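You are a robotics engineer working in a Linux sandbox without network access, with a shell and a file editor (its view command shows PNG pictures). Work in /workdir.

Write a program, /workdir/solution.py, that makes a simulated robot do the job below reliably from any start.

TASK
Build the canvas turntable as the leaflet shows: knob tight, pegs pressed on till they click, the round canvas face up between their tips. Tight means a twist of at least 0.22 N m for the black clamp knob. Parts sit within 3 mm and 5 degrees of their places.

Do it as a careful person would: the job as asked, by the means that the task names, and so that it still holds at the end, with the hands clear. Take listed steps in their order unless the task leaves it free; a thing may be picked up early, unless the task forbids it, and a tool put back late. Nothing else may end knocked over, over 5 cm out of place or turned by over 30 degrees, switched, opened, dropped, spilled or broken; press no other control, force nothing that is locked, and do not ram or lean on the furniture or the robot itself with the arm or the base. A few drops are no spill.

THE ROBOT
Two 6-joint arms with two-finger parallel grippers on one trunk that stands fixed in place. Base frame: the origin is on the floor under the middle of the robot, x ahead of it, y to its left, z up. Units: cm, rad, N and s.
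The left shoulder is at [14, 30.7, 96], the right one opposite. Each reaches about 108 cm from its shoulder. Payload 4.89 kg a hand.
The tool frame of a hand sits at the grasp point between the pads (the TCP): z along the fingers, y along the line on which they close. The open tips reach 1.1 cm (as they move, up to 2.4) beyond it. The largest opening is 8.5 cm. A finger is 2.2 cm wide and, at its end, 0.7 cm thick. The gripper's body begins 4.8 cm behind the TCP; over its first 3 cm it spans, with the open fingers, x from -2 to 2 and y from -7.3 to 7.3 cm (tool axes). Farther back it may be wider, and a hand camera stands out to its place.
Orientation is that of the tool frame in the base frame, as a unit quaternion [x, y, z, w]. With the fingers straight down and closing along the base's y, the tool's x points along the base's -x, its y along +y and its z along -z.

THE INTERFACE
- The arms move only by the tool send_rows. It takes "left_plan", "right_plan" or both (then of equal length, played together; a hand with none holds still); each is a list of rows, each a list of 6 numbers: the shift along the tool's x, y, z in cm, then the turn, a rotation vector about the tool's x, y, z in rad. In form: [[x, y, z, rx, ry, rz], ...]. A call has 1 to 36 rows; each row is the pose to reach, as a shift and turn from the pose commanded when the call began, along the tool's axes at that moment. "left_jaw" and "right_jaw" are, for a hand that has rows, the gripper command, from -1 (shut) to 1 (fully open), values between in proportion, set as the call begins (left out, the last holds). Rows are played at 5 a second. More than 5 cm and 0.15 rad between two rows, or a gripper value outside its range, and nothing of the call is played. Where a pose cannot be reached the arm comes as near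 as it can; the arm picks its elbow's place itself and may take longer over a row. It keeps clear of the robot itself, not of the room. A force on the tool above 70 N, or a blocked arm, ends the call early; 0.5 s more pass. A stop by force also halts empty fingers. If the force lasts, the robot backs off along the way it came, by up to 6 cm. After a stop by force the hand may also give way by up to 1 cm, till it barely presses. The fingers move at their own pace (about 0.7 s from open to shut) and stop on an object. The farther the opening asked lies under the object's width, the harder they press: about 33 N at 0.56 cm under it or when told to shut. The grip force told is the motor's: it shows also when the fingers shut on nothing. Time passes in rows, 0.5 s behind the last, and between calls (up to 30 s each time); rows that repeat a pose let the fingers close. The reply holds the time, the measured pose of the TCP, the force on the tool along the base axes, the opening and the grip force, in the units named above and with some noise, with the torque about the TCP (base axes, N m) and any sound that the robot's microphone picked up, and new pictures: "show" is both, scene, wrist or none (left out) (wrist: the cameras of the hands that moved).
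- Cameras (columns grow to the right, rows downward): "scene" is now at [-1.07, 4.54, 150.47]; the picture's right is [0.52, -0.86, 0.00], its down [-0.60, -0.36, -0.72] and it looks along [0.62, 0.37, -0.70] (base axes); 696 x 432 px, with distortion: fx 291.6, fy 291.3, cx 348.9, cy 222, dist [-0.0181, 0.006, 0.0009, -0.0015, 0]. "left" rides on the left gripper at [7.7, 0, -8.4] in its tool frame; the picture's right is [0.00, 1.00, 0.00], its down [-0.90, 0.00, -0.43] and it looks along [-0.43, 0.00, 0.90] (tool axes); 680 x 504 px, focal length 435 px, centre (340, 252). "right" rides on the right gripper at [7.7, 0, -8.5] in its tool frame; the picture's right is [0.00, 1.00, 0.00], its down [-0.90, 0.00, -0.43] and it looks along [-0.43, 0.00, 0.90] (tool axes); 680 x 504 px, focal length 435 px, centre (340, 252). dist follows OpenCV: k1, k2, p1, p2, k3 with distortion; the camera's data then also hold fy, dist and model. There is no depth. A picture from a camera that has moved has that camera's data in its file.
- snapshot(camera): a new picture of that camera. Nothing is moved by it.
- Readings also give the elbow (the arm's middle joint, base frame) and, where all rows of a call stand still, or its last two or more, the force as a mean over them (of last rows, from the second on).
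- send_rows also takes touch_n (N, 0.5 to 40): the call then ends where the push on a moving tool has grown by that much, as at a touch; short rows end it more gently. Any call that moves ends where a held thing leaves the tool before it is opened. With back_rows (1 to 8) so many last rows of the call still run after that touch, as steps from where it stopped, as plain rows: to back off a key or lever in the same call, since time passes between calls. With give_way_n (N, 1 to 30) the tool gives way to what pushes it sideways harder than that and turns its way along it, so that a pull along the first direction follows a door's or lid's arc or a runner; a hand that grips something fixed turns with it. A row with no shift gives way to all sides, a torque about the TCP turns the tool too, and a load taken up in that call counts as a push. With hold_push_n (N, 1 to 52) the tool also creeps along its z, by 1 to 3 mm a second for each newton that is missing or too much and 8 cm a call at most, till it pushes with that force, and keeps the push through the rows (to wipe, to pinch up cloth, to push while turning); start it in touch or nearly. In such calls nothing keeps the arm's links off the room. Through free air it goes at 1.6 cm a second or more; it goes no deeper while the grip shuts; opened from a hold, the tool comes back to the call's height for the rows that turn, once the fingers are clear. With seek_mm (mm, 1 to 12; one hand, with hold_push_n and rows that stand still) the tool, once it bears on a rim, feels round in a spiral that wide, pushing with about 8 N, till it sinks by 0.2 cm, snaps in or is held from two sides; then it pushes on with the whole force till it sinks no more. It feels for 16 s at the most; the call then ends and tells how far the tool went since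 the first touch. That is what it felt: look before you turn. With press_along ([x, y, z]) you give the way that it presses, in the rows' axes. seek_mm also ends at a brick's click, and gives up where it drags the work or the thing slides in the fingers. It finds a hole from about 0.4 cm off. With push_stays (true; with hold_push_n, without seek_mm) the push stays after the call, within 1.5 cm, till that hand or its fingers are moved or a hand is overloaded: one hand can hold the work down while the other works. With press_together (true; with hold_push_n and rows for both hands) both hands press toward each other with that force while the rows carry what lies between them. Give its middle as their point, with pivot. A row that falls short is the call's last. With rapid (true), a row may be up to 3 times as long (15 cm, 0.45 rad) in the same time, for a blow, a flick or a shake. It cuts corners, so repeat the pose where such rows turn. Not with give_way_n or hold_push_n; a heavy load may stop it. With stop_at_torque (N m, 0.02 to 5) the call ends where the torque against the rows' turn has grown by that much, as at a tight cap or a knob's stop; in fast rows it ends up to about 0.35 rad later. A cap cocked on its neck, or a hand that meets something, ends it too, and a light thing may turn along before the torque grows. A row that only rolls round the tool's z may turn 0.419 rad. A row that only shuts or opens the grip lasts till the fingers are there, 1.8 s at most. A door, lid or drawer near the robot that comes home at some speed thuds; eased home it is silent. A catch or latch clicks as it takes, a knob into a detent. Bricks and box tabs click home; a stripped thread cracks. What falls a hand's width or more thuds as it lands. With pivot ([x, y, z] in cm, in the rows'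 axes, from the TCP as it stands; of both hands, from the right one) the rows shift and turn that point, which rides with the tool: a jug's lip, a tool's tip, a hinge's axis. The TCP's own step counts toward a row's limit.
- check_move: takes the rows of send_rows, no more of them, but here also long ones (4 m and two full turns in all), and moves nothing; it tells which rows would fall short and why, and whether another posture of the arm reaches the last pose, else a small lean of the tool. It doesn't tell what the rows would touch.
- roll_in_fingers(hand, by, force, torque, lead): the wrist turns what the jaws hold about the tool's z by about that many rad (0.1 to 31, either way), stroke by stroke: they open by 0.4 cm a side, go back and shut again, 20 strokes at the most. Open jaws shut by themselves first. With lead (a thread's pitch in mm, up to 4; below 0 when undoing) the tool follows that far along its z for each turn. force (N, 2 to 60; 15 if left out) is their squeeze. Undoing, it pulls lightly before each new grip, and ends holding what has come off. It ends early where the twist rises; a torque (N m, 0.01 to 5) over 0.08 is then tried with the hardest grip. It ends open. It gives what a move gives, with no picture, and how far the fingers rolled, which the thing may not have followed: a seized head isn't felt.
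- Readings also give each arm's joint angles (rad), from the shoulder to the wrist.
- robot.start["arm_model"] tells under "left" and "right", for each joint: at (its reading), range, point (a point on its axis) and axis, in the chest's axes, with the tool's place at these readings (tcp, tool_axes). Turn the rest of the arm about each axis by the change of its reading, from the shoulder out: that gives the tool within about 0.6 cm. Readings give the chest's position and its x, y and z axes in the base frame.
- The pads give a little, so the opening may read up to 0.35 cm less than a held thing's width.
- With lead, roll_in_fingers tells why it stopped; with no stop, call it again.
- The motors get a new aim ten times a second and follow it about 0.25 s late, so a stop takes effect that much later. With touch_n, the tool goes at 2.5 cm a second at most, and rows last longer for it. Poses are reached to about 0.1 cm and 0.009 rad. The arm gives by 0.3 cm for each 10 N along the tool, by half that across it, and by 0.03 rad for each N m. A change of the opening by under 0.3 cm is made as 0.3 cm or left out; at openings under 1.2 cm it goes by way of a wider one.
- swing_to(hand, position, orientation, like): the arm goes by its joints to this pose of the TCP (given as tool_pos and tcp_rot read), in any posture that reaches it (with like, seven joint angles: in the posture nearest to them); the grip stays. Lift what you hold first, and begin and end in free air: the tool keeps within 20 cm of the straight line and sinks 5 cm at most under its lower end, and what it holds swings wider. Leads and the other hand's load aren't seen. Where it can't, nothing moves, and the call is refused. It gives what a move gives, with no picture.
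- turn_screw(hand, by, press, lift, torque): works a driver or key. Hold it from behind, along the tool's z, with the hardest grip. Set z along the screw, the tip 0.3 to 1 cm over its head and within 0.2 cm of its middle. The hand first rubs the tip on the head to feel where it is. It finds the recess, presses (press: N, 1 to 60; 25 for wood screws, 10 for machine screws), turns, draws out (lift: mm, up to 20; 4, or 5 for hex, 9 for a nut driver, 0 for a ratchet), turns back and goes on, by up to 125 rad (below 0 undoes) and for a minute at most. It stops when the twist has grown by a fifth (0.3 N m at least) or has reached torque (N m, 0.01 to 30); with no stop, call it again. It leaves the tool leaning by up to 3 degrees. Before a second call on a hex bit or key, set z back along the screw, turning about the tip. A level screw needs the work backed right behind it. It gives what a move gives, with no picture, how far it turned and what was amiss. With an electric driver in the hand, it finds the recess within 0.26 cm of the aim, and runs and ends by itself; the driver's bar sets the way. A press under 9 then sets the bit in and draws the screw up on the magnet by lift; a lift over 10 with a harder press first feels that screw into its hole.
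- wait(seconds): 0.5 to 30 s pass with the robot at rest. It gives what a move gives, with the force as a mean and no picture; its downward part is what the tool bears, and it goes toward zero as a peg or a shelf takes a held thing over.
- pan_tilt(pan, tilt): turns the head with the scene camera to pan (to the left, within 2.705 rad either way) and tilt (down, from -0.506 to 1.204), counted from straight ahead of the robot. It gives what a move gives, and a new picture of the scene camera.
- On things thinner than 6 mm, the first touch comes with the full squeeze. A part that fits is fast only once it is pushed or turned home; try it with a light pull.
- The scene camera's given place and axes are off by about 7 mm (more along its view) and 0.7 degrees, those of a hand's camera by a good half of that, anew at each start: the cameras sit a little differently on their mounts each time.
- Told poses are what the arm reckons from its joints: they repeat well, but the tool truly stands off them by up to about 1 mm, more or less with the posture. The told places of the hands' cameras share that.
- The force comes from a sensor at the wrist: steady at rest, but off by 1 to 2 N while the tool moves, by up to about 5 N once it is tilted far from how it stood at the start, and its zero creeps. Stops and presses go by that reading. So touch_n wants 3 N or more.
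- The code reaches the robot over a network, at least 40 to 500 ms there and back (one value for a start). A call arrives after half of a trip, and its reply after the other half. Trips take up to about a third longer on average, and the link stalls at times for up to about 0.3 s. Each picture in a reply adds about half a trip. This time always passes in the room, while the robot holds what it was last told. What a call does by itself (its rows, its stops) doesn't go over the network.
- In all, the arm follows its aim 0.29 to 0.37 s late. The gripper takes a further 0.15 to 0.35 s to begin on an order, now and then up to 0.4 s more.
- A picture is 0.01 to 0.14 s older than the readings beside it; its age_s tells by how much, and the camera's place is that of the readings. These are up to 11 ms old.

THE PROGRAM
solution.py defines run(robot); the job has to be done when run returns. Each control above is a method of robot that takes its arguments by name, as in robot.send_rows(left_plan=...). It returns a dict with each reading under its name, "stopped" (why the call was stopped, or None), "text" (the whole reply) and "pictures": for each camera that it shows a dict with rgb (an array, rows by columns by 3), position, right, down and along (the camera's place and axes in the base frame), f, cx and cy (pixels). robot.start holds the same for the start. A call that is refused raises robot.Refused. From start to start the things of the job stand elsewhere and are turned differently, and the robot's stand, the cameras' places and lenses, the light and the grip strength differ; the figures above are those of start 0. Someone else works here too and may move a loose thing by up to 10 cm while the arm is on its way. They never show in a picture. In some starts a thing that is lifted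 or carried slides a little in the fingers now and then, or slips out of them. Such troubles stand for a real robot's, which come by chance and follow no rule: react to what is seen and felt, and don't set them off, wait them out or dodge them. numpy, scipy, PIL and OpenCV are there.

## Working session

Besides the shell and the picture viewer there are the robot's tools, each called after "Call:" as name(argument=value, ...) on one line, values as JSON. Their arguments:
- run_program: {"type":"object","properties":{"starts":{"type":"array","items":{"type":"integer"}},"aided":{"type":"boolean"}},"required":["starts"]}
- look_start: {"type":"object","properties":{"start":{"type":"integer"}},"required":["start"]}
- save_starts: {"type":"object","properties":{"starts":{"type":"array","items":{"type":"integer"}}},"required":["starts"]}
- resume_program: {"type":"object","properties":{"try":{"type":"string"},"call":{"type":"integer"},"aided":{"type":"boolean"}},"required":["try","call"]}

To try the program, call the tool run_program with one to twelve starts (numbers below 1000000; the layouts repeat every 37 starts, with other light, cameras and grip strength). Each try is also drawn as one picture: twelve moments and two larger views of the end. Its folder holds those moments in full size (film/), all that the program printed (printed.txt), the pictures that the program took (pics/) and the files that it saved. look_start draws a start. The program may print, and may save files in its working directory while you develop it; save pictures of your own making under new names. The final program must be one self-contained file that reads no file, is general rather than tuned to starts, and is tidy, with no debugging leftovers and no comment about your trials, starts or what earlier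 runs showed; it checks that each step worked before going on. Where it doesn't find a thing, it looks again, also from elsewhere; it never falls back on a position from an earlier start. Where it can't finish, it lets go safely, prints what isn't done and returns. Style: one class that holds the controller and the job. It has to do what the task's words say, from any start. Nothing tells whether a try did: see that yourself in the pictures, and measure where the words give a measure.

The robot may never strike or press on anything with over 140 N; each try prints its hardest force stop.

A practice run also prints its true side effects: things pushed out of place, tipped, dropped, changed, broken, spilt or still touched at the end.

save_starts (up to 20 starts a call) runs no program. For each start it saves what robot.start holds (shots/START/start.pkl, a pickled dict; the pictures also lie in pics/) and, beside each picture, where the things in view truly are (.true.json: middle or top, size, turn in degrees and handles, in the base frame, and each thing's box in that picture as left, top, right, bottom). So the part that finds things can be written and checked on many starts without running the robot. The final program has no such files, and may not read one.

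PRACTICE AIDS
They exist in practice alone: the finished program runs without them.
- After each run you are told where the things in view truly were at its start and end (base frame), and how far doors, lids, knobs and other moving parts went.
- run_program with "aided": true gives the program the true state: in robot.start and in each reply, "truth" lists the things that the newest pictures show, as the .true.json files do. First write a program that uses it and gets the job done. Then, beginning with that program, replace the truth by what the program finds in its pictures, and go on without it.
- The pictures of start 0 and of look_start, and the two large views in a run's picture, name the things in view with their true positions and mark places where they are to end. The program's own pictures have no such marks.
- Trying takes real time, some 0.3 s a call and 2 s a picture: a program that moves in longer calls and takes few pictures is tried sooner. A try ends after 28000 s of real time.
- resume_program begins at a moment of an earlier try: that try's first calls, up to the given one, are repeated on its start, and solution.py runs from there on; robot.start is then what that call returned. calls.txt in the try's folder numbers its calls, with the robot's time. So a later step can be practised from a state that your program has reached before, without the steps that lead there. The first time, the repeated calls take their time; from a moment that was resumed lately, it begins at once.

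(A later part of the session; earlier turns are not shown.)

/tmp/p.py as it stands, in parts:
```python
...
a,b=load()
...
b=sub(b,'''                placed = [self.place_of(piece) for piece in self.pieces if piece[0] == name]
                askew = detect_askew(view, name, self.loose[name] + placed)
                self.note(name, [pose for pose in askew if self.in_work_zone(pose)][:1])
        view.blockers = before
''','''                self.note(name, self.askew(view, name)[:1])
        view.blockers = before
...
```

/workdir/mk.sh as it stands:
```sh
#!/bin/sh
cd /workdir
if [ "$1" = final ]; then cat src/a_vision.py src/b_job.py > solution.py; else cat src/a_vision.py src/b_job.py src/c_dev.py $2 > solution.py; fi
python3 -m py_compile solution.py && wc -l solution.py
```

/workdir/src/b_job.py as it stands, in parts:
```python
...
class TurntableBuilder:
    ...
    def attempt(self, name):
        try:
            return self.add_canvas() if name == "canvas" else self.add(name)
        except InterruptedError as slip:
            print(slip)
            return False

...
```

```bash
cd /workdir; cat src/c_dev.py; cat dev/mkres.py; cat dev/lg.py; cat dev/ed.py; ls runs | tail -20
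```

```text
# ---- development harness (not part of the final program)
import pickle, time, traceback, sys
np.set_printoptions(precision=2, suppress=True, linewidth=200)
LOG = []; OUT = open('trace.txt', 'w'); STATE = {}
def say(*a):
    print(*a, file=OUT); OUT.flush()
def where():
    f = sys._getframe(2); names = []
    while f:
        if f.f_code.co_name in TurntableBuilder.__dict__ and f.f_code.co_name not in ('send', 'play', 'look', 'build'): names.append(f.f_code.co_name)
        f = f.f_back
    return '<'.join(names[:3])
class Proxy:
    def __init__(s, r): s.r = r; s.start = r.start; s.Refused = r.Refused; s.n = 0; s.last = r.start; s.out = open('log.pk', 'wb')
    def __getattr__(s, name):
        def call(**kw):
            s.n += 1
            if s.n > STATE.get('max', 1500): raise KeyboardInterrupt
            x = getattr(s.r, name)(**kw); w = where()
            if name == 'snapshot':
                pic = dict(x['pictures'][kw['camera']]); pic['png'] = cv2.imencode('.png', pic.pop('rgb'))[1]
                b = STATE['b']
                pickle.dump(dict(n=s.n, where=w, pic=pic, truth=x.get('truth'), opening=s.last['left_opening'], state={k: v for k, v in b.__dict__.items() if k not in ('robot', 'reading')}), s.out); s.out.flush()
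                STATE['truth'] = x.get('truth'); say(f'#{s.n} LOOK {w}')
            else:
                s.last = x; h = 'right' if 'right_plan' in kw else 'left'
                ex = [l[:110] for l in x['text'].split('\n') if not l.startswith(('left_', 'right_', 'chest', 'head ', 'clock', 'left joints', 'right joints'))]
                op = {k: (round(v, 2) if isinstance(v, float) else v) for k, v in kw.items() if not k.endswith('plan') and k not in ('press_along', 'position', 'orientation', 'like')}
                say(f"#{s.n} t{x['clock']} {w} n{len(kw.get(h+'_plan', []))} {op or ''} {h[0]}{x[h+'_tool_pos']} F{x[h+'_ft_force']} Mz{x[h+'_moment'][2]} w{x[h+'_opening']} j7 {x[h+'_joint angles'][6]}", *ex)
            return x
        return call
def short(v):
    if isinstance(v, np.ndarray) and v.shape == (4, 4): return f'P{v[:3,3]} yaw{np.degrees(yaw_of(v)):.1f} tilt{np.degrees(min(tilt_of(v),np.pi-tilt_of(v))):.1f}'
    if isinstance(v, (tuple, list)): return '(' + ' '.join(short(x) for x in v) + ')'
    if isinstance(v, SimpleNamespace): return '~'
    if isinstance(v, float): return f'{v:.2f}'
    return str(v)
FITS = []
_fit = fit
def fit(*a, **k):
    r = _fit(*a, **k); FITS.append(r[1]); return r
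def tr(name):
    t = STATE.get('truth') or []
    return [(x['centre'], x['yaw'], x['tilt']) for x in t if x['name'].endswith(' ' + name)]
def spy(name, extra=None):
    f = getattr(TurntableBuilder, name)
    def g(self, *a, **k):
        n = len(FITS); r = f(self, *a, **k)
        say('   ', name, short(a), '->', short(r), 'sup', np.array(FITS[n:][-4:]), extra(self, a, r) if extra else '')
        return r
    setattr(TurntableBuilder, name, g)
def grip_info(s, a, r):
    g = s.held.grip; p = a[0].tool @ g; t = min(tr(s.held.name) or [([0, 0, 0],)], key=lambda x: np.linalg.norm(x[0] - p[:3, 3]))
    return f'grip {g[:3,3]} tilt {np.degrees(g[:3,2]).round(1)[:2] if s.held.name!="canvas" else np.degrees(g[:3,2]).round(1)[::2]} at {p[:3,3]} true {t}'
spy('measure_grip', grip_info); spy('follow', lambda s, a, r: f'{short(s.stand)} true {tr("foot")} {tr("platter") if s.has("platter") else ""}')
spy('find', lambda s, a, r: min(tr(a[0]) or [([0, 0, 0],)], key=lambda x: np.linalg.norm(x[0] - r[:3, 3])))
spy('target'); spy('work_down', lambda s, a, r: round(s.carried[2, 3], 2)); spy('seated', lambda s, a, r: tr(a[0][0])); spy('grasp'); spy('pick_canvas'); spy('best_grasp'); spy('make_room'); spy('shift_canvas'); spy('set_down'); spy('canvas_offset', lambda s, a, r: (tr('canvas'), tr('peg')))
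spy('calibrate', lambda s, a, r: f'{s.mount[:3,3]} {np.degrees(Rotation.from_matrix(s.mount[:3,:3]).as_rotvec())}')
spy('survey', lambda s, a, r: {k: [p[:3, 3].round(1).tolist() for p in v] for k, v in s.loose.items()})
def summary(name):
    f = getattr(TurntableBuilder, name)
    def g(self, *a):
        r = f(self, *a); line = f"{a[0] if a else 'canvas'}{'' if r else ' FAILED'}@{self.robot.n}"; say('=====', line); print(line, end=' ')
        pickle.dump({k: v for k, v in self.__dict__.items() if k not in ('robot', 'reading')}, open(f'state{self.robot.n}.pkl', 'wb'))
        return r
    setattr(TurntableBuilder, name, g)
summary('attempt')
_init = TurntableBuilder.__init__
def __init(self, robot):
    _init(self, robot); STATE['b'] = self
TurntableBuilder.__init__ = __init
_run = run
def run(robot):
    try: _run(Proxy(robot))
    except BaseException: say(traceback.format_exc()); print(traceback.format_exc()[-600:])
DEFAULTS = {'blocked': [], 'canvas_aim': np.zeros(3)}
"""usage: mkres.py RUN N body.py  -> builds solution.py that resumes with the builder state of look N (or stateN.pkl)"""
import sys, pickle, base64, os, subprocess
sys.path.insert(0,'/workdir/dev')
run,n,body=sys.argv[1],int(sys.argv[2]),sys.argv[3]
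f=f'/workdir/runs/{run}/state{n}.pkl'
if os.path.exists(f): st=pickle.load(open(f,'rb'))
else:
    from lg import logs
    st=logs(run)[n]['state']
open('/tmp/extra.py','w').write(f'''
BLOB={base64.b64encode(pickle.dumps(st))!r}
{open(body).read()}
def run(robot):
    import base64
    try:
        p=Proxy(robot); p.n={n}
        b=TurntableBuilder.__new__(TurntableBuilder); b.__dict__.update(DEFAULTS); b.__dict__.update(pickle.loads(base64.b64decode(BLOB))); b.robot=p; STATE['b']=b
        b.take(p.wait(seconds=0.5)); body(b)
    except BaseException: say(traceback.format_exc()); print(traceback.format_exc()[-600:])
''')
subprocess.run(['./mk.sh','dev','/tmp/extra.py'],cwd='/workdir')
import pickle, sys, numpy as np, cv2
sys.path.insert(0,'/workdir')
def logs(run):
    out={}
    with open(f'/workdir/runs/{run}/log.pk','rb') as f:
        while True:
            try: e=pickle.load(f)
            except EOFError: break
            out[e['n']]=e
    return out
def rgb(e): return cv2.imdecode(e['pic']['png'],1)
def crop(e,point,half,scale):
    p=e['pic']; R=np.c_[p['right'],p['down'],p['along']]; cam=np.eye(4); cam[:3,:3]=R; cam[:3,3]=p['position']; cam=cam@e['state']['mount']
    l=(np.array(point)-cam[:3,3])@cam[:3,:3]; u=l[:2]/l[2]*p['f']+(p['cx'],p['cy'])
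    M=np.array([[scale,0,half*scale-u[0]*scale],[0,scale,half*scale-u[1]*scale]])
    return cv2.warpAffine(rgb(e),M,(2*half*scale,2*half*scale),flags=cv2.INTER_CUBIC)
def save(ims,name='/workdir/v.png',cols=3):
    h=max(i.shape[0] for i in ims); w=max(i.shape[1] for i in ims); rows=(len(ims)+cols-1)//cols
    o=np.zeros((rows*h,min(cols,len(ims))*w,3),np.uint8)
    for k,i in enumerate(ims): o[k//cols*h:k//cols*h+i.shape[0],k%cols*w:k%cols*w+i.shape[1]]=i
    cv2.imwrite(name,o[...,::-1])
import importlib.util
def module():
    src=open('/workdir/src/a_vision.py').read()+open('/workdir/src/b_job.py').read()
    import types; m=types.ModuleType('sol'); exec(compile(src,'sol','exec'),m.__dict__); return m
S=module()
np.set_printoptions(precision=2,suppress=True,linewidth=200)
def V(e):
    p=dict(e['pic']); p['rgb']=rgb(e); st=e['state']
    return S.view_of(p,st['bracket'],st['mount'],e['opening'])
def overlay(e,v,items,point,half,scale):
    im=crop(e,point,half,scale); u=S.project(v,np.array(point,float))
    for shape,pose in items:
        px,nm,_=S.edge_samples(v,shape,pose)
        for p in (px-u+half)*scale: cv2.circle(im,(int(round(p[0])),int(round(p[1]))),1,(0,255,0),-1)
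    return im
def bright(im,g=0.6): return (255*(im/255.)**g).astype(np.uint8)
def sub(s,a,b,n=1):
    assert s.count(a)>=1, a
    assert n is None or s.count(a)==n, (a,s.count(a))
    return s.replace(a,b)
def load(): return open('/workdir/src/a_vision.py').read(), open('/workdir/src/b_job.py').read()
def store(a,b): open('/workdir/src/a_vision.py','w').write(a); open('/workdir/src/b_job.py','w').write(b)
def block(s,start,end,new):
    i=s.index(start); j=s.index(end,i); return s[:i]+new+s[j:]
013_start42
013_start47
013_start51
014_start39
014_start40
014_start41
014_start43
014_start44
014_start45
014_start46
014_start47
014_start48
014_start49
014_start50
014_start51
015_start51
016_start41
016_start45
016_start49
016_start51
```

```bash
cd /workdir; grep -n "=====" runs/016_start51/trace.txt | tr '\n' ' '; cat > /tmp/body.py <<'E'
def body(b):
    b.to_do.pop(0)
    while b.to_do:
        if not any(b.attempt(b.to_do[0]) for _ in range(3)): break
        b.to_do.pop(0)
E
python3 dev/mkres.py 016_start51 210 /tmp/body.py
```

```text
51:===== washer@36 84:===== bearing@56 113:===== platter@72 142:===== arm@88 171:===== arm@104 200:===== arm@120 229:===== arm@136 258:===== ring@152 329:===== knob@210 363:===== peg@231 396:===== peg@251 437:===== peg FAILED@276 458:===== peg FAILED@291 496:===== peg@313 531:===== peg@335 568:===== canvas FAILED@361 621:===== canvas FAILED@397 1647 solution.py
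```

Call:
resume_program(try="016_start51", call=210, aided=true)

```text
start 51: the program ran to its end; ended at 972 s after 239 calls; force stops 0; side effects: none; picture: runs/017_start51/film.png
truly, at the start (base frame, cm): turntable foot middle [61.7, 45.5, 77.2], turned -40.0 degrees; bronze thrust washer middle [43.5, 80.3, 75.9], turned -47.0 degrees; ball bearing middle [73.5, 34.6, 75.4], turned -49.0 degrees; aluminium platter middle [52.7, 72.1, 78.7], turned -27.0 degrees; purple turntable arm middle [32.7, 69.2, 76.6], turned 43.0 degrees; purple turntable arm middle [36.4, 65.3, 76.6], turned -137.0 degrees; purple turntable arm middle [40.1, 61.3, 76.6], turned -137.0 degrees; purple turntable arm middle [43.8, 57.4, 76.6], turned 43.0 degrees; yellow clamp ring middle [78.6, 28.7, 75.5], turned -49.0 degrees; round blank canvas middle [89.3, 36.2, 79.7], turned -49.0 degrees; black clamp knob middle [84.3, 22.0, 75.8], turned -49.0 degrees; orange canvas peg middle [68.4, 29.0, 77.2], turned -49.0 degrees; orange canvas peg middle [71.9, 24.9, 77.2], turned -49.0 degrees; orange canvas peg middle [75.4, 20.8, 77.2], turned -49.0 degrees; orange canvas peg middle [78.9, 16.7, 77.2], turned -49.0 degrees; arm board middle [44.4, 69.1, 75.4], turned -47.0 degrees
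truly, at the end (base frame, cm): turntable foot middle [61.7, 45.5, 77.2], turned -40.0 degrees; aluminium platter middle [61.7, 45.5, 81.4], turned -39.0 degrees; purple turntable arm middle [57.2, 49.0, 82.1], turned 141.0 degrees; purple turntable arm middle [58.1, 41.0, 82.1], turned -126.0 degrees; round blank canvas middle [61.8, 45.3, 86.6], turned -63.0 degrees; orange canvas peg middle [66.8, 51.9, 84.4], turned 2.0 degrees; orange canvas peg middle [55.2, 50.7, 84.4], turned -86.0 degrees; orange canvas peg middle [56.6, 38.9, 84.4], turned 8.0 degrees; orange canvas peg middle [68.1, 40.2, 84.4], turned -80.0 degrees; canvas board middle [83.6, 31.3, 76.4], turned -49.0 degrees; turntable leaflet middle [89.1, 68.6, 87.3], turned -46.0 degrees
truly, parts that move: berry bottle lid turns from 0 (shut) to 150 (open) degrees: 0 at the start, 0 to 0 on the way, 0 at the end; violet bottle lid turns from 0 (shut) to 150 (open) degrees: 0 at the start, 0 to 0 on the way, 0 at the end
peg@232 peg@253 peg@274 peg@296 canvas FAILED@370 canvas FAILED@417 canvas@449
```

```bash
cd /workdir; grep -v "LOOK" runs/017_start51/trace.txt | cut -c1-260 | sed -n '1,60p'
```

```text
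#211 t485.9  n0 {'seconds': 0.5} l[64.48, 46.12, 94.77] F[-0.2, 0.5, -0.3] Mz-0.02 w5.65 j7 -0.08
    best_grasp (peg P[68.56 29.08 74.94] yaw0.0 tilt0.0) -> (P[68.56 29.08 81.04] yaw-179.6 tilt0.0 2.00) sup [] 
#212 t488.5 travel<find<grasp n8 {'left_jaw': -0.62} l[70.75, 29.03, 87.6] F[0.0, 0.2, 0.4] Mz-0.01 w1.66 j7 0.002
    find (peg) -> P[68.59 29.11 74.9 ] yaw0.0 tilt0.0 sup [0.26 0.27 0.23 0.85] ([68.4, 29.0, 77.2], -49.0, 0)
    best_grasp (peg P[68.59 29.11 74.9 ] yaw0.0 tilt0.0) -> (P[68.59 29.11 80.99] yaw-179.6 tilt0.0 2.00) sup [] 
#214 t491.6 travel<grasp<add n6 {'left_jaw': -0.62} l[68.64, 29.14, 84.46] F[0.1, 0.2, -0.1] Mz-0.01 w1.66 j7 -0.007
#216 t494.9 move<grasp<add n9 {'touch_n': 5} l[68.69, 29.07, 81.16] F[-1.0, 0.5, 4.3] Mz-0.01 w1.66 j7 -0.005
#217 t496.8 set_opening<grasp<add n1 {'left_jaw': -1.0} l[68.7, 29.06, 81.17] F[-0.8, 0.2, 5.5] Mz0.01 w1.08 j7 -0.005
    grasp (peg) -> True sup [0.27 0.23 0.85 0.87] 
#218 t499.2 move<add<attempt n7  l[68.65, 29.06, 85.02] F[0.6, 0.1, -0.6] Mz-0.03 w1.08 j7 -0.005
    measure_grip (~) -> True sup [0.9  0.92] grip [-0.07  0.01  6.3 ] tilt [0.1 0.2] at [68.69 29.08 78.69] true ([68.5, 29.0, 81.1], -50.0, 0)
#220 t503.4 travel<look_at_turntable<thread n13  l[65.95, 51.04, 94.81] F[0.4, 0.0, -0.3] Mz-0.01 w1.08 j7 0.571
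    measure_grip (~) -> True sup [0.92 0.93] grip [-0.08  0.01  6.3 ] tilt [0.1 0.2] at [65.98 50.96 88.49] true ([65.8, 50.8, 90.9], 4.0, 0)
    follow (~) -> True sup [0.77] P[61.86 45.46 74.  ] yaw9.2 tilt0.0 true [([61.7, 45.5, 77.2], -40.0, 0)] [([61.8, 45.4, 81.4], -36.0, 0)]
    target (~ (peg 8.00 8.30 0.79)) -> P[66.73 52.19 82.  ] yaw54.2 tilt0.0 sup [0.88] 
#222 t507.5 move<thread<add n5 {'touch_n': 8} l[66.7, 52.23, 89.86] F[0.4, 0.5, -0.1] Mz-0.02 w1.08 j7 0.559
    measure_grip (~) -> True sup [0.83 0.89] grip [-0.07  0.01  6.3 ] tilt [0.1 0.2] at [66.8  52.21 83.54] true ([66.6, 52.0, 85.9], 4.0, 0)
#224 t511.9 thread<add<attempt n16 {'touch_n': 4} l[66.63, 52.24, 88.79] F[-0.1, -0.5, 0.2] Mz-0.01 w1.08 j7 0.559 stopped in row 15 (left hand): the force on the tool changed by as much as was asked; the commanded pose now l
    work_down (peg) -> True sup [] 82.49
#225 t514.0 push<click_peg<add n6 {'hold_push_n': 28} l[66.99, 52.57, 87.78] F[3.2, 2.0, 22.9] Mz-0.03 w1.08 j7 0.541 heard: snap
#226 t515.6 ease_off<add<attempt n3  l[66.95, 52.55, 87.84] F[3.6, 2.5, 9.9] Mz0.03 w1.08 j7 0.543
#227 t517.2 ease_off<add<attempt n3  l[66.92, 52.52, 87.89] F[2.6, 3.3, 3.3] Mz0.01 w1.08 j7 0.545
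#228 t518.7 ease_off<add<attempt n3  l[66.86, 52.5, 87.91] F[2.4, 3.1, 3.0] Mz0.01 w1.08 j7 0.545
#229 t520.3 ease_off<add<attempt n3  l[66.83, 52.51, 88.01] F[1.6, 2.4, 2.5] Mz0.01 w1.08 j7 0.545
#230 t522.2 set_opening<release<add n1 {'left_jaw': -0.62} l[66.77, 52.43, 87.95] F[0.1, 1.0, 1.1] Mz-0.02 w1.58 j7 0.543
#231 t525.1 travel<seated<add n10  l[66.92, 49.22, 94.8] F[0.3, 0.6, -0.2] Mz-0.01 w1.55 j7 -0.176
    follow (~) -> True sup [0.73] P[61.77 45.48 74.  ] yaw8.2 tilt0.0 true [([61.7, 45.5, 77.2], -40.0, 0)] [([61.7, 45.4, 81.4], -37.0, 0)]
    seated ((peg 8.00 8.30 0.79)) -> True sup [0.73 0.9 ] [([66.6, 52.0, 84.4], 5.0, 2), ([71.9, 24.9, 77.2], -49.0, 0), ([75.4, 20.8, 77.2], -49.0, 0), ([79.0, 16.7, 77.2], -49.0, 0)]
===== peg@232
    best_grasp (peg P[72.16 24.96 74.83] yaw0.0 tilt0.0) -> (P[72.16 24.96 80.92] yaw176.8 tilt0.0 2.00) sup [] 
#233 t529.0 travel<find<grasp n11 {'left_jaw': -0.62} l[74.42, 24.77, 87.49] F[0.3, 0.5, -0.1] Mz-0.01 w1.55 j7 -0.002
    find (peg) -> P[72.12 25.   74.9 ] yaw0.0 tilt0.0 sup [0.74 0.22 0.24 0.84] ([71.9, 24.9, 77.2], -49.0, 0)
    best_grasp (peg P[72.12 25.   74.9 ] yaw0.0 tilt0.0) -> (P[72.12 25.   80.99] yaw176.8 tilt0.0 2.00) sup [] 
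#235 t532.3 travel<grasp<add n8 {'left_jaw': -0.62} l[72.11, 24.99, 84.55] F[0.1, 0.4, 0.5] Mz-0.01 w1.55 j7 -0.005
#237 t535.7 move<grasp<add n10 {'touch_n': 5} l[72.18, 24.94, 81.19] F[0.5, 0.3, 1.1] Mz-0.01 w1.55 j7 -0.003 stopped in row 10 (left hand): the force on the tool changed by as much as was asked; the commanded pose now l
#238 t537.2 move<grasp<add n3  l[72.2, 24.94, 81.29] F[0.0, 0.1, 0.3] Mz-0.02 w1.58 j7 -0.003
#239 t538.8 set_opening<grasp<add n1 {'left_jaw': -1.0} l[72.2, 24.94, 81.28] F[0.1, 0.2, 0.1] Mz-0.03 w1.08 j7 -0.003
    grasp (peg) -> True sup [0.22 0.24 0.84 0.85] 
#240 t541.1 move<add<attempt n7  l[72.2, 24.92, 85.28] F[0.5, 0.2, -0.8] Mz-0.03 w1.08 j7 -0.003
    measure_grip (~) -> True sup [0.86 0.9 ] grip [-0.02  0.05  6.38] tilt [-0.  -0.2] at [72.16 24.99 78.84] true ([71.9, 24.9, 81.2], -49.0, 0)
#242 t545.6 travel<look_at_turntable<thread n14  l[60.71, 46.34, 94.89] F[0.1, 0.2, 0.2] Mz-0.01 w1.08 j7 -0.967
    measure_grip (~) -> True sup [0.73 0.88] grip [-0.02  0.03  6.38] tilt [-0.  -0.2] at [60.73 46.46 88.46] true ([60.5, 46.5, 90.9], -83.0, 0)
    follow (~) -> True sup [0.66] P[61.8  45.46 74.  ] yaw8.2 tilt0.0 true [([61.7, 45.5, 77.2], -40.0, 0)] [([61.7, 45.4, 81.4], -37.0, 0)]
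    target (~ (peg 8.00 8.30 2.36)) -> P[55.13 50.42 82.  ] yaw-36.8 tilt0.0 sup [0.77] 
#244 t551.0 move<thread<add n6 {'touch_n': 8} l[55.13, 50.3, 89.94] F[0.3, 0.1, 0.4] Mz-0.01 w1.08 j7 -1.091
    measure_grip (~) -> True sup [0.75 0.8 ] grip [0.01 0.04 6.38] tilt [-0.  -0.2] at [55.13 50.42 83.56] true ([55.0, 50.4, 86.0], -83.0, 0)
#246 t555.4 thread<add<attempt n16 {'touch_n': 4} l[55.15, 50.32, 88.78] F[0.5, -0.4, 0.8] Mz-0.02 w1.08 j7 -1.091 stopped in row 15 (left hand): the force on the tool changed by as much as was asked; the commanded pose now l
    work_down (peg) -> True sup [] 82.4
#247 t557.5 push<click_peg<add n6 {'hold_push_n': 28} l[55.01, 50.61, 87.8] F[-2.2, 1.8, 20.9] Mz-0.04 w1.08 j7 -1.11 heard: snap
#248 t559.1 ease_off<add<attempt n3  l[54.97, 50.52, 87.86] F[-0.1, 1.9, 6.8] Mz0.01 w1.08 j7 -1.107
#249 t560.6 ease_off<add<attempt n3  l[54.95, 50.5, 87.9] F[0.9, 0.6, 3.5] Mz-0.02 w1.08 j7 -1.11
#250 t562.2 ease_off<add<attempt n3  l[54.95, 50.48, 87.95] F[0.5, 0.4, 0.9] Mz-0.01 w1.08 j7 -1.108
#251 t563.7 set_opening<release<add n1 {'left_jaw': -0.62} l[54.94, 50.48, 87.98] F[0.2, 0.2, 1.3] Mz-0.03 w1.55 j7 -1.108
#252 t566.9 travel<seated<add n11  l[61.11, 48.3, 94.7] F[-0.3, 0.0, -0.4] Mz-0.02 w1.55 j7 -0.215
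    follow (~) -> True sup [0.7] P[61.89 45.48 74.  ] yaw8.0 tilt0.0 true [([61.7, 45.5, 77.2], -40.0, 0)] [([61.8, 45.4, 81.4], -37.0, 0)]
    seated ((peg 8.00 8.30 2.36)) -> True sup [0.7 0.9] [([66.7, 52.0, 84.4], 4.0, 1), ([55.2, 50.4, 84.4], -84.0, 1), ([75.4, 20.8, 77.2], -49.0, 0), ([79.0, 16.7, 77.2], -49.0, 0)]
===== peg@253
    best_grasp (peg P[75.67 20.86 74.86] yaw0.0 tilt0.0) -> (P[75.67 20.86 80.96] yaw173.6 tilt0.0 2.00) sup [] 
#254 t571.1 travel<find<grasp n13 {'left_jaw': -0.62} l[77.84, 20.67, 87.49] F[0.2, 0.2, 0.1] Mz-0.02 w1.55 j7 -0.002
    find (peg) -> P[75.63 20.91 74.9 ] yaw0.0 tilt0.0 sup [0.58 0.75 0.27 0.82] ([75.4, 20.8, 77.2], -49.0, 0)
```

```bash
cd /workdir; grep -v "LOOK" runs/017_start51/trace.txt | cut -c1-300 | awk '/peg@296/{f=1} f' | grep -v "travel<" | head -150
```

```text
===== peg@296
    find (canvas) -> P[89.41 36.26 78.9 ] yaw0.0 tilt0.0 sup [0.29 0.32 0.29 0.31] ([89.3, 36.2, 79.7], -49.0, 0)
#300 t666.3 swing<pick_canvas<add_canvas n0 {'hand': 'left'} l[79.52, 29.86, 99.03] F[-1.2, -0.8, -0.6] Mz-0.06 w3.6 j7 -1.251
#301 t668.6 move<pick_canvas<add_canvas n7  l[79.55, 29.75, 82.85] F[-1.3, -0.5, -0.6] Mz-0.1 w3.6 j7 -1.239
#302 t671.1 move<pick_canvas<add_canvas n7 {'touch_n': 6} l[79.49, 29.88, 79.96] F[-1.2, -0.9, -0.2] Mz-0.03 w3.6 j7 -1.26
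#304 t675.0 move<pick_canvas<add_canvas n12 {'touch_n': 6} l[83.24, 32.88, 79.96] F[-1.9, -0.8, -1.0] Mz-0.11 w3.6 j7 -1.279
#305 t676.6 set_opening<pick_canvas<add_canvas n1 {'left_jaw': -1.0} l[83.27, 32.84, 80.14] F[-2.2, -0.7, 2.1] Mz-0.01 w2.41 j7 -1.292
#306 t679.6 move<pick_canvas<add_canvas n10  l[83.44, 32.66, 83.05] F[-1.9, -0.9, -2.0] Mz-0.09 w1.55 j7 -1.552
    pick_canvas () -> True sup [0.32 0.29 0.31 0.78] 
#307 t682.7 move<lay_canvas<add_canvas n11  l[83.4, 32.61, 95.98] F[-1.9, -0.6, -2.1] Mz-0.14 w1.55 j7 -1.559
#308 t686.7 move<lay_canvas<add_canvas n15  l[55.29, 43.68, 94.46] F[-1.9, -1.3, -1.6] Mz0.07 w1.55 j7 -1.571
    measure_grip (~) -> True sup [0.6  0.57] grip [0.52 0.83 6.83] tilt [0.6 0.3] at [61.96 45.52 93.56] true ([62.0, 45.5, 94.4], -64.0, 1)
#310 t689.4 move<lay_canvas<add_canvas n4  l[55.07, 43.74, 90.09] F[-1.5, -0.6, -0.9] Mz-0.02 w1.55 j7 -1.56
    measure_grip (~) -> True sup [0.53 0.52] grip [0.5  0.67 6.88] tilt [ 1.5 -0.5] at [61.8  45.6  89.35] true ([61.8, 45.5, 90.0], -64.0, 1)
#312 t691.6 move<lay_canvas<add_canvas n3  l[55.0, 43.54, 88.31] F[-1.3, -0.9, -1.3] Mz0.02 w1.55 j7 -1.543
    measure_grip (~) -> True sup [0.53 0.52] grip [0.49 0.67 6.88] tilt [ 1.6 -0.5] at [61.7  45.52 87.49] true ([61.6, 45.5, 88.1], -63.0, 2)
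#314 t693.9 move<lay_canvas<add_canvas n3  l[55.0, 43.57, 88.07] F[-1.5, -0.7, -1.4] Mz-0.01 w1.55 j7 -1.543
#315 t696.9 lay_canvas<add_canvas<attempt n17 {'touch_n': 3} l[55.23, 43.4, 86.96] F[-2.3, -0.4, -0.1] Mz0.05 w1.55 j7 -1.546 stopped in row 11 (left hand): the force on the tool changed by as much as was asked; the commanded pose now l
#316 t698.1 lay_canvas<add_canvas<attempt n1  l[55.16, 43.37, 87.52] F[-1.8, -0.8, -2.1] Mz-0.02 w1.55 j7 -1.543
#317 t699.7 move<lay_canvas<add_canvas n3  l[55.46, 43.43, 87.93] F[-1.8, -1.1, -2.3] Mz0.01 w1.55 j7 -1.548
#318 t702.7 lay_canvas<add_canvas<attempt n17 {'touch_n': 3} l[55.4, 43.48, 87.02] F[-2.6, -0.3, -1.0] Mz0.09 w1.55 j7 -1.543 stopped in row 10 (left hand): the force on the tool changed by as much as was asked; the commanded pose now l
#319 t704.0 lay_canvas<add_canvas<attempt n1  l[55.39, 43.49, 87.61] F[-1.5, -0.7, -2.4] Mz-0.02 w1.55 j7 -1.539
#320 t705.7 move<lay_canvas<add_canvas n4  l[54.91, 43.26, 87.95] F[-1.7, -0.9, -1.9] Mz-0.01 w1.55 j7 -1.539
#321 t708.5 lay_canvas<add_canvas<attempt n17 {'touch_n': 3} l[54.9, 43.42, 87.09] F[-1.6, -1.1, -0.4] Mz0.09 w1.55 j7 -1.548 stopped in row 9 (left hand): the force on the tool changed by as much as was asked; the commanded pose now li
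#322 t709.6 lay_canvas<add_canvas<attempt n1  l[54.86, 43.44, 87.71] F[-1.4, -1.0, -1.8] Mz0.01 w1.55 j7 -1.546
#323 t711.1 move<lay_canvas<add_canvas n3  l[55.02, 43.69, 87.89] F[-1.7, -1.3, -1.5] Mz0.06 w1.55 j7 -1.539
#324 t714.5 lay_canvas<add_canvas<attempt n17 {'touch_n': 3} l[55.12, 43.69, 86.9] F[-1.6, -1.5, -0.7] Mz0.05 w1.55 j7 -1.546 stopped in row 13 (left hand): the force on the tool changed by as much as was asked; the commanded pose now l
#325 t715.6 lay_canvas<add_canvas<attempt n1  l[55.1, 43.67, 87.38] F[-1.8, -1.2, -1.8] Mz-0.01 w1.55 j7 -1.541
#326 t717.3 move<lay_canvas<add_canvas n4  l[55.2, 43.11, 87.96] F[-1.4, -0.8, -1.8] Mz-0.01 w1.55 j7 -1.543
#327 t720.3 lay_canvas<add_canvas<attempt n17 {'touch_n': 3} l[55.19, 43.17, 87.08] F[-1.7, -0.4, -1.0] Mz0.1 w1.55 j7 -1.543 stopped in row 10 (left hand): the force on the tool changed by as much as was asked; the commanded pose now l
#328 t721.4 lay_canvas<add_canvas<attempt n1  l[55.28, 43.09, 87.69] F[-1.5, -1.3, -1.7] Mz0.05 w1.55 j7 -1.543
#329 t723.2 move<lay_canvas<add_canvas n4  l[55.24, 43.59, 87.93] F[-2.3, -1.2, -1.9] Mz0.01 w1.55 j7 -1.55
#330 t726.3 lay_canvas<add_canvas<attempt n17 {'touch_n': 3} l[55.36, 43.69, 86.97] F[-1.7, -1.0, -0.6] Mz-0.04 w1.55 j7 -1.541 stopped in row 11 (left hand): the force on the tool changed by as much as was asked; the commanded pose now l
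#331 t727.4 lay_canvas<add_canvas<attempt n1  l[55.32, 43.64, 87.55] F[-1.9, -1.3, -2.2] Mz-0.02 w1.55 j7 -1.539
#332 t729.2 move<lay_canvas<add_canvas n4  l[54.93, 43.13, 87.88] F[-1.5, -0.6, -1.8] Mz-0.02 w1.55 j7 -1.545
#333 t732.0 lay_canvas<add_canvas<attempt n17 {'touch_n': 3} l[55.05, 43.23, 87.08] F[-0.9, -0.3, 0.2] Mz0.04 w1.55 j7 -1.543 stopped in row 10 (left hand): the force on the tool changed by as much as was asked; the commanded pose now l
#334 t733.2 lay_canvas<add_canvas<attempt n1  l[54.99, 43.14, 87.68] F[-1.8, -0.7, -2.2] Mz-0.05 w1.55 j7 -1.539
#335 t734.9 move<lay_canvas<add_canvas n4  l[54.96, 43.62, 87.95] F[-1.7, -1.2, -2.1] Mz0.02 w1.55 j7 -1.539
#336 t737.9 lay_canvas<add_canvas<attempt n17 {'touch_n': 3} l[54.9, 43.6, 86.97] F[-1.4, -1.6, -1.2] Mz-0.03 w1.55 j7 -1.552 stopped in row 10 (left hand): the force on the tool changed by as much as was asked; the commanded pose now l
#337 t739.0 lay_canvas<add_canvas<attempt n1  l[54.85, 43.55, 87.63] F[-1.1, -1.0, -2.1] Mz0.02 w1.55 j7 -1.546
#338 t740.8 move<lay_canvas<add_canvas n4  l[55.37, 43.24, 87.98] F[-1.4, -0.5, -1.5] Mz-0.04 w1.55 j7 -1.55
#339 t743.9 lay_canvas<add_canvas<attempt n17 {'touch_n': 3} l[55.4, 43.32, 86.96] F[-2.4, -0.3, -0.5] Mz0.15 w1.55 j7 -1.548 stopped in row 11 (left hand): the force on the tool changed by as much as was asked; the commanded pose now l
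#340 t745.1 lay_canvas<add_canvas<attempt n1  l[55.36, 43.17, 87.55] F[-1.6, -1.2, -1.9] Mz0.03 w1.55 j7 -1.543
#341 t746.9 move<lay_canvas<add_canvas n4  l[55.73, 43.53, 87.9] F[-1.9, -1.4, -1.5] Mz0.02 w1.55 j7 -1.536
#342 t749.1 lay_canvas<add_canvas<attempt n17 {'touch_n': 3} l[55.7, 43.5, 87.44] F[-2.5, -1.6, -1.8] Mz0.03 w1.55 j7 -1.543 stopped in row 7 (left hand): the force on the tool changed by as much as was asked; the commanded pose now li
#343 t750.2 lay_canvas<add_canvas<attempt n1  l[55.73, 43.5, 88.02] F[-1.7, -1.2, -2.0] Mz0.02 w1.55 j7 -1.545
#344 t752.2 move<lay_canvas<add_canvas n5  l[54.56, 43.32, 87.97] F[-0.8, -0.9, -1.3] Mz0.05 w1.55 j7 -1.545
#345 t754.8 lay_canvas<add_canvas<attempt n17 {'touch_n': 3} l[54.58, 43.23, 87.2] F[-1.5, -1.0, -0.7] Mz-0.06 w1.55 j7 -1.532 stopped in row 9 (left hand): the force on the tool changed by as much as was asked; the commanded pose now li
#346 t755.9 lay_canvas<add_canvas<attempt n1  l[54.59, 43.24, 87.82] F[-1.1, -0.8, -2.0] Mz0.0 w1.55 j7 -1.538
#347 t757.7 move<lay_canvas<add_canvas n4  l[55.02, 43.98, 87.91] F[-2.1, -1.3, -2.0] Mz0.02 w1.55 j7 -1.545
#348 t760.8 lay_canvas<add_canvas<attempt n17 {'touch_n': 3} l[55.1, 44.07, 86.95] F[-0.8, -1.6, -0.6] Mz-0.04 w1.55 j7 -1.543 stopped in row 12 (left hand): the force on the tool changed by as much as was asked; the commanded pose now l
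#349 t762.0 lay_canvas<add_canvas<attempt n1  l[55.05, 44.0, 87.52] F[-1.5, -1.3, -1.9] Mz0.04 w1.55 j7 -1.541
#350 t763.9 move<lay_canvas<add_canvas n5  l[55.26, 42.81, 87.88] F[-1.4, -0.7, -1.5] Mz-0.02 w1.55 j7 -1.541
#351 t766.2 lay_canvas<add_canvas<attempt n17 {'touch_n': 3} l[55.25, 42.86, 87.48] F[-1.8, -0.9, -0.5] Mz0.07 w1.55 j7 -1.539 stopped in row 7 (left hand): the force on the tool changed by as much as was asked; the commanded pose now li
#352 t767.3 lay_canvas<add_canvas<attempt n1  l[55.24, 42.84, 88.13] F[-1.4, -1.3, -2.3] Mz0.06 w1.55 j7 -1.546
#353 t769.3 move<lay_canvas<add_canvas n5  l[55.48, 43.9, 87.89] F[-1.9, -1.7, -1.1] Mz0.05 w1.55 j7 -1.539
#354 t772.5 lay_canvas<add_canvas<attempt n17 {'touch_n': 3} l[55.43, 43.86, 86.93] F[-2.0, -1.3, 0.0] Mz0.01 w1.55 j7 -1.543 stopped in row 12 (left hand): the force on the tool changed by as much as was asked; the commanded pose now l
#355 t773.7 lay_canvas<add_canvas<attempt n1  l[55.43, 43.86, 87.53] F[-2.8, -2.3, -3.0] Mz-0.03 w1.55 j7 -1.539
#356 t775.6 move<lay_canvas<add_canvas n5  l[54.82, 42.88, 87.9] F[-0.8, -0.5, -1.6] Mz0.0 w1.55 j7 -1.545
#357 t777.9 lay_canvas<add_canvas<attempt n17 {'touch_n': 3} l[54.82, 42.89, 87.39] F[-1.5, -0.5, -0.4] Mz0.02 w1.55 j7 -1.541 stopped in row 7 (left hand): the force on the tool changed by as much as was asked; the commanded pose now li
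#358 t779.0 lay_canvas<add_canvas<attempt n1  l[54.83, 42.88, 88.02] F[-1.3, -0.8, -2.2] Mz0.01 w1.55 j7 -1.548
#359 t780.7 move<lay_canvas<add_canvas n4  l[54.68, 43.81, 87.89] F[-1.0, -1.1, -1.2] Mz0.06 w1.55 j7 -1.538
#360 t783.5 lay_canvas<add_canvas<attempt n17 {'touch_n': 3} l[54.69, 43.7, 87.09] F[-0.3, -1.3, -1.3] Mz-0.08 w1.55 j7 -1.552 stopped in row 10 (left hand): the force on the tool changed by as much as was asked; the commanded pose now l
#361 t784.6 lay_canvas<add_canvas<attempt n1  l[54.66, 43.75, 87.71] F[-2.0, -0.6, -2.0] Mz-0.06 w1.55 j7 -1.55
#362 t786.6 move<lay_canvas<add_canvas n5  l[55.62, 43.0, 87.99] F[-2.0, -0.8, -2.5] Mz-0.03 w1.55 j7 -1.538
#363 t788.6 lay_canvas<add_canvas<attempt n17 {'touch_n': 3} l[55.62, 43.04, 87.58] F[-0.5, -1.4, -0.2] Mz0.09 w1.55 j7 -1.541 stopped in row 6 (left hand): the force on the tool changed by as much as was asked; the commanded pose now li
#364 t789.7 lay_canvas<add_canvas<attempt n1  l[55.57, 43.06, 88.17] F[-1.2, -1.0, -2.0] Mz0.02 w1.55 j7 -1.545
#365 t791.1 lay_canvas<add_canvas<attempt n2  l[55.57, 43.06, 88.16] F[-1.9, -0.6, -2.3] Mz-0.07 w1.55 j7 -1.545
#366 t792.8 set_opening<release<lay_canvas n1 {'left_jaw': -0.29} l[55.65, 42.97, 88.17] F[-1.3, -0.4, -1.6] Mz-0.06 w2.95 j7 -1.545
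#367 t796.2 fingers_down_again<lay_canvas<add_canvas n12  l[51.38, 41.33, 99.03] F[-1.3, -0.8, -0.8] Mz0.0 w2.95 j7 -1.496
#368 t801.0 swing<fingers_down_again<lay_canvas n0 {'hand': 'left'} l[61.73, 45.52, 102.92] F[-0.6, 0.4, -0.4] Mz-0.03 w2.95 j7 -0.003
    canvas_offset () -> [-0.52 -0.9   0.  ] sup [0.54 0.23] ([([61.0, 44.2, 85.8], -63.0, 19)], [([66.9, 52.0, 84.4], 3.0, 1), ([55.1, 50.7, 84.4], -85.0, 2), ([56.7, 38.9, 84.4], 8.0, 0), ([68.1, 40.3, 84.4], -80.0, 2)])
===== canvas FAILED@370
    find (canvas) -> P[61.09 43.92 85.01] yaw-0.1 tilt19.2 sup [0.38 0.41 0.41 0.46] ([61.0, 44.2, 85.8], -63.0, 19)
    canvas_offset () -> [inf inf inf] sup [0.54 0.2  0.63 0.25] ([([61.0, 44.2, 85.8], -63.0, 19)], [([66.9, 52.0, 84.4], 3.0, 1), ([55.1, 50.7, 84.4], -85.0, 2), ([56.7, 38.9, 84.4], 8.0, 0), ([68.1, 40.3, 84.4], -80.0, 2)])
#396 t865.2 swing<pick_canvas<add_canvas n0 {'hand': 'left'} l[49.76, 41.05, 99.01] F[-0.6, -1.3, -0.9] Mz0.11 w3.64 j7 -1.548
#397 t867.1 move<pick_canvas<add_canvas n5  l[49.79, 41.14, 89.82] F[-0.9, -1.0, -1.1] Mz0.07 w3.64 j7 -1.251
#398 t869.7 move<pick_canvas<add_canvas n8 {'touch_n': 6} l[49.75, 41.0, 86.8] F[-1.2, -0.8, -0.4] Mz0.04 w3.64 j7 -1.253
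#400 t873.7 move<pick_canvas<add_canvas n12 {'touch_n': 6} l[54.18, 42.64, 86.36] F[-1.5, -0.8, -0.5] Mz0.0 w3.64 j7 -1.253
#401 t875.4 set_opening<pick_canvas<add_canvas n1 {'left_jaw': -1.0} l[54.19, 42.65, 86.39] F[-0.7, -0.6, 1.1] Mz0.07 w1.55 j7 -1.251
#402 t878.5 move<pick_canvas<add_canvas n11  l[54.31, 42.5, 89.7] F[-1.2, -0.8, -2.4] Mz0.02 w1.55 j7 -1.567
    pick_canvas () -> True sup [0.2  0.63 0.25 0.57] 
#403 t880.9 move<lay_canvas<add_canvas n7  l[54.26, 42.48, 96.01] F[-1.1, -1.0, -1.6] Mz0.04 w1.55 j7 -1.567
#404 t882.4 move<lay_canvas<add_canvas n3  l[55.24, 43.8, 94.45] F[-1.5, -1.1, -1.7] Mz0.06 w1.55 j7 -1.573
    measure_grip (~) -> True sup [0.52 0.62] grip [0.36 0.88 6.96] tilt [0.  0.6] at [62.04 45.48 93.48] true ([62.1, 45.5, 94.3], -64.0, 1)
#406 t885.0 move<lay_canvas<add_canvas n4  l[54.72, 43.78, 90.14] F[-0.8, -0.6, -1.4] Mz0.01 w1.55 j7 -1.576
    measure_grip (~) -> True sup [0.62 0.63] grip [0.36 0.89 6.95] tilt [0.  0.7] at [61.54 45.5  89.2 ] true ([61.5, 45.4, 90.0], -64.0, 1)
#408 t887.3 move<lay_canvas<add_canvas n3  l[54.87, 43.64, 88.36] F[-1.4, -0.4, -1.8] Mz-0.04 w1.55 j7 -1.573
    measure_grip (~) -> True sup [0.63 0.63] grip [0.35 0.9  6.96] tilt [0.  0.8] at [61.69 45.43 87.51] true ([61.7, 45.4, 88.4], -63.0, 0)
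#410 t889.5 move<lay_canvas<add_canvas n3  l[54.88, 43.63, 88.05] F[-1.7, -0.7, -1.1] Mz-0.02 w1.55 j7 -1.573
#411 t893.2 lay_canvas<add_canvas<attempt n17 {'touch_n': 3} l[54.98, 43.51, 86.7] F[-1.3, -0.5, 0.0] Mz0.0 w1.55 j7 -1.573 stopped in row 14 (left hand): the force on the tool changed by as much as was asked; the commanded pose now l
#412 t894.5 lay_canvas<add_canvas<attempt n2  l[55.02, 43.47, 86.7] F[-2.5, 0.3, -0.3] Mz0.11 w1.55 j7 -1.574
#413 t896.1 set_opening<release<lay_canvas n1 {'left_jaw': -0.29} l[55.02, 43.46, 86.7] F[-1.5, -0.6, -0.6] Mz-0.03 w2.95 j7 -1.574
#414 t899.7 fingers_down_again<lay_canvas<add_canvas n13  l[50.74, 41.98, 98.97] F[-0.9, -0.3, -0.7] Mz-0.06 w2.95 j7 -1.545
#415 t904.4 swing<fingers_down_again<lay_canvas n0 {'hand': 'left'} l[61.69, 45.47, 102.99] F[0.1, 0.1, -0.2] Mz-0.04 w2.95 j7 -0.005
    canvas_offset () -> [ 0.06 -0.29  0.  ] sup [0.63 0.62] ([([61.8, 45.2, 86.7], -63.0, 0)], [([66.9, 52.0, 84.4], 3.0, 1), ([55.2, 50.7, 84.4], -85.0, 1), ([56.7, 38.9, 84.4], 8.0, 0), ([68.2, 40.3, 84.4], -80.0, 2)])
===== canvas FAILED@417
    find (canvas) -> P[61.96 45.24 85.7 ] yaw-3.7 tilt0.0 sup [0.69 0.68 0.71 0.7 ] ([61.8, 45.2, 86.7], -63.0, 0)
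    canvas_offset () -> [ 0.06 -0.28  0.  ] sup [0.67 0.59] ([([61.8, 45.2, 86.7], -63.0, 0)], [([66.9, 52.0, 84.4], 3.0, 1), ([55.2, 50.7, 84.4], -85.0, 1), ([56.7, 38.9, 84.4], 8.0, 0), ([68.2, 40.3, 84.4], -80.0, 2)])
#425 t926.6 swing<pick_canvas<add_canvas n0 {'hand': 'left'} l[50.63, 41.75, 98.93] F[-1.0, -0.8, -0.2] Mz0.02 w3.64 j7 -1.543
#426 t928.6 move<pick_canvas<add_canvas n5  l[50.68, 41.8, 89.62] F[-1.0, -0.8, -0.4] Mz0.02 w3.64 j7 -1.564
#427 t931.1 move<pick_canvas<add_canvas n8 {'touch_n': 6} l[50.66, 41.8, 86.63] F[-1.0, -1.1, -0.4] Mz0.06 w3.64 j7 -1.564
#429 t935.1 move<pick_canvas<add_canvas n12 {'touch_n': 6} l[55.09, 43.53, 86.59] F[-1.3, -0.9, -0.6] Mz0.02 w3.64 j7 -1.562
#430 t936.8 set_opening<pick_canvas<add_canvas n1 {'left_jaw': -1.0} l[55.14, 43.57, 86.83] F[-0.6, -0.6, 3.4] Mz0.08 w1.84 j7 -1.562
#431 t939.8 move<pick_canvas<add_canvas n10  l[55.17, 43.42, 89.8] F[-0.9, -0.8, -1.7] Mz0.01 w1.55 j7 -1.569
    pick_canvas () -> True sup [0.7  0.67 0.59 0.73] 
#432 t942.1 move<lay_canvas<add_canvas n7  l[55.16, 43.35, 95.96] F[-1.5, -1.3, -1.8] Mz0.06 w1.55 j7 -1.569
#433 t943.7 move<lay_canvas<add_canvas n3  l[55.26, 43.7, 94.54] F[-1.3, -0.6, -1.5] Mz-0.01 w1.55 j7 -1.569
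    measure_grip (~) -> True sup [0.52 0.58] grip [0.37 0.83 6.82] tilt [0.6 0.3] at [61.92 45.51 93.62] true ([61.9, 45.5, 94.4], -62.0, 1)
#435 t946.2 move<lay_canvas<add_canvas n4  l[54.94, 43.82, 90.11] F[-0.8, -0.9, -1.3] Mz0.04 w1.55 j7 -1.562
    measure_grip (~) -> True sup [0.5 0.5] grip [0.36 0.68 6.84] tilt [ 1.5 -0.5] at [61.66 45.5  89.38] true ([61.6, 45.4, 90.0], -63.0, 1)
#437 t948.5 move<lay_canvas<add_canvas n3  l[55.02, 43.71, 88.26] F[-1.0, -0.8, -1.5] Mz0.03 w1.55 j7 -1.546
    measure_grip (~) -> True sup [0.52 0.53] grip [0.36 0.67 6.85] tilt [ 1.6 -0.5] at [61.69 45.46 87.47] true ([61.7, 45.4, 88.1], -63.0, 2)
#439 t950.7 move<lay_canvas<add_canvas n3  l[54.94, 43.93, 88.03] F[-1.2, -1.3, -1.1] Mz0.1 w1.55 j7 -1.546
#440 t954.0 lay_canvas<add_canvas<attempt n17 {'touch_n': 3} l[55.09, 43.75, 86.82] F[-1.1, -0.7, 0.2] Mz0.05 w1.55 j7 -1.55 stopped in row 12 (left hand): the force on the tool changed by as much as was asked; the commanded pose now l
#441 t955.3 lay_canvas<add_canvas<attempt n2  l[55.03, 43.67, 86.87] F[-0.5, -0.5, 0.2] Mz0.08 w1.55 j7 -1.55
#442 t956.6 lay_canvas<add_canvas<attempt n2  l[55.02, 43.67, 86.87] F[-0.9, -0.4, 0.2] Mz0.06 w1.55 j7 -1.55
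#443 t958.1 lay_canvas<add_canvas<attempt n2  l[55.12, 43.79, 86.84] F[-0.7, -0.4, 0.3] Mz0.05 w1.55 j7 -1.548
#444 t959.4 lay_canvas<add_canvas<attempt n2  l[55.12, 43.64, 86.9] F[-1.0, 0.3, 0.6] Mz0.08 w1.55 j7 -1.548
#445 t961.0 set_opening<release<lay_canvas n1 {'left_jaw': -0.29} l[55.08, 43.62, 86.76] F[-0.9, -0.8, -0.8] Mz0.03 w2.95 j7 -1.548
#446 t964.5 fingers_down_again<lay_canvas<add_canvas n13  l[50.69, 42.14, 99.03] F[-0.6, -0.6, -0.9] Mz0.0 w2.95 j7 -1.546
#447 t969.2 swing<fingers_down_again<lay_canvas n0 {'hand': 'left'} l[61.67, 45.44, 102.98] F[0.2, -0.1, -0.4] Mz-0.04 w2.95 j7 -0.002
    canvas_offset () -> [ 0.07 -0.21  0.  ] sup [0.61 0.65] ([([61.8, 45.3, 86.6], -63.0, 0)], [([66.8, 51.9, 84.4], 2.0, 1), ([55.2, 50.7, 84.4], -86.0, 1), ([56.6, 38.9, 84.4], 8.0, 0), ([68.1, 40.2, 84.4], -80.0, 1)])
===== canvas@449
```

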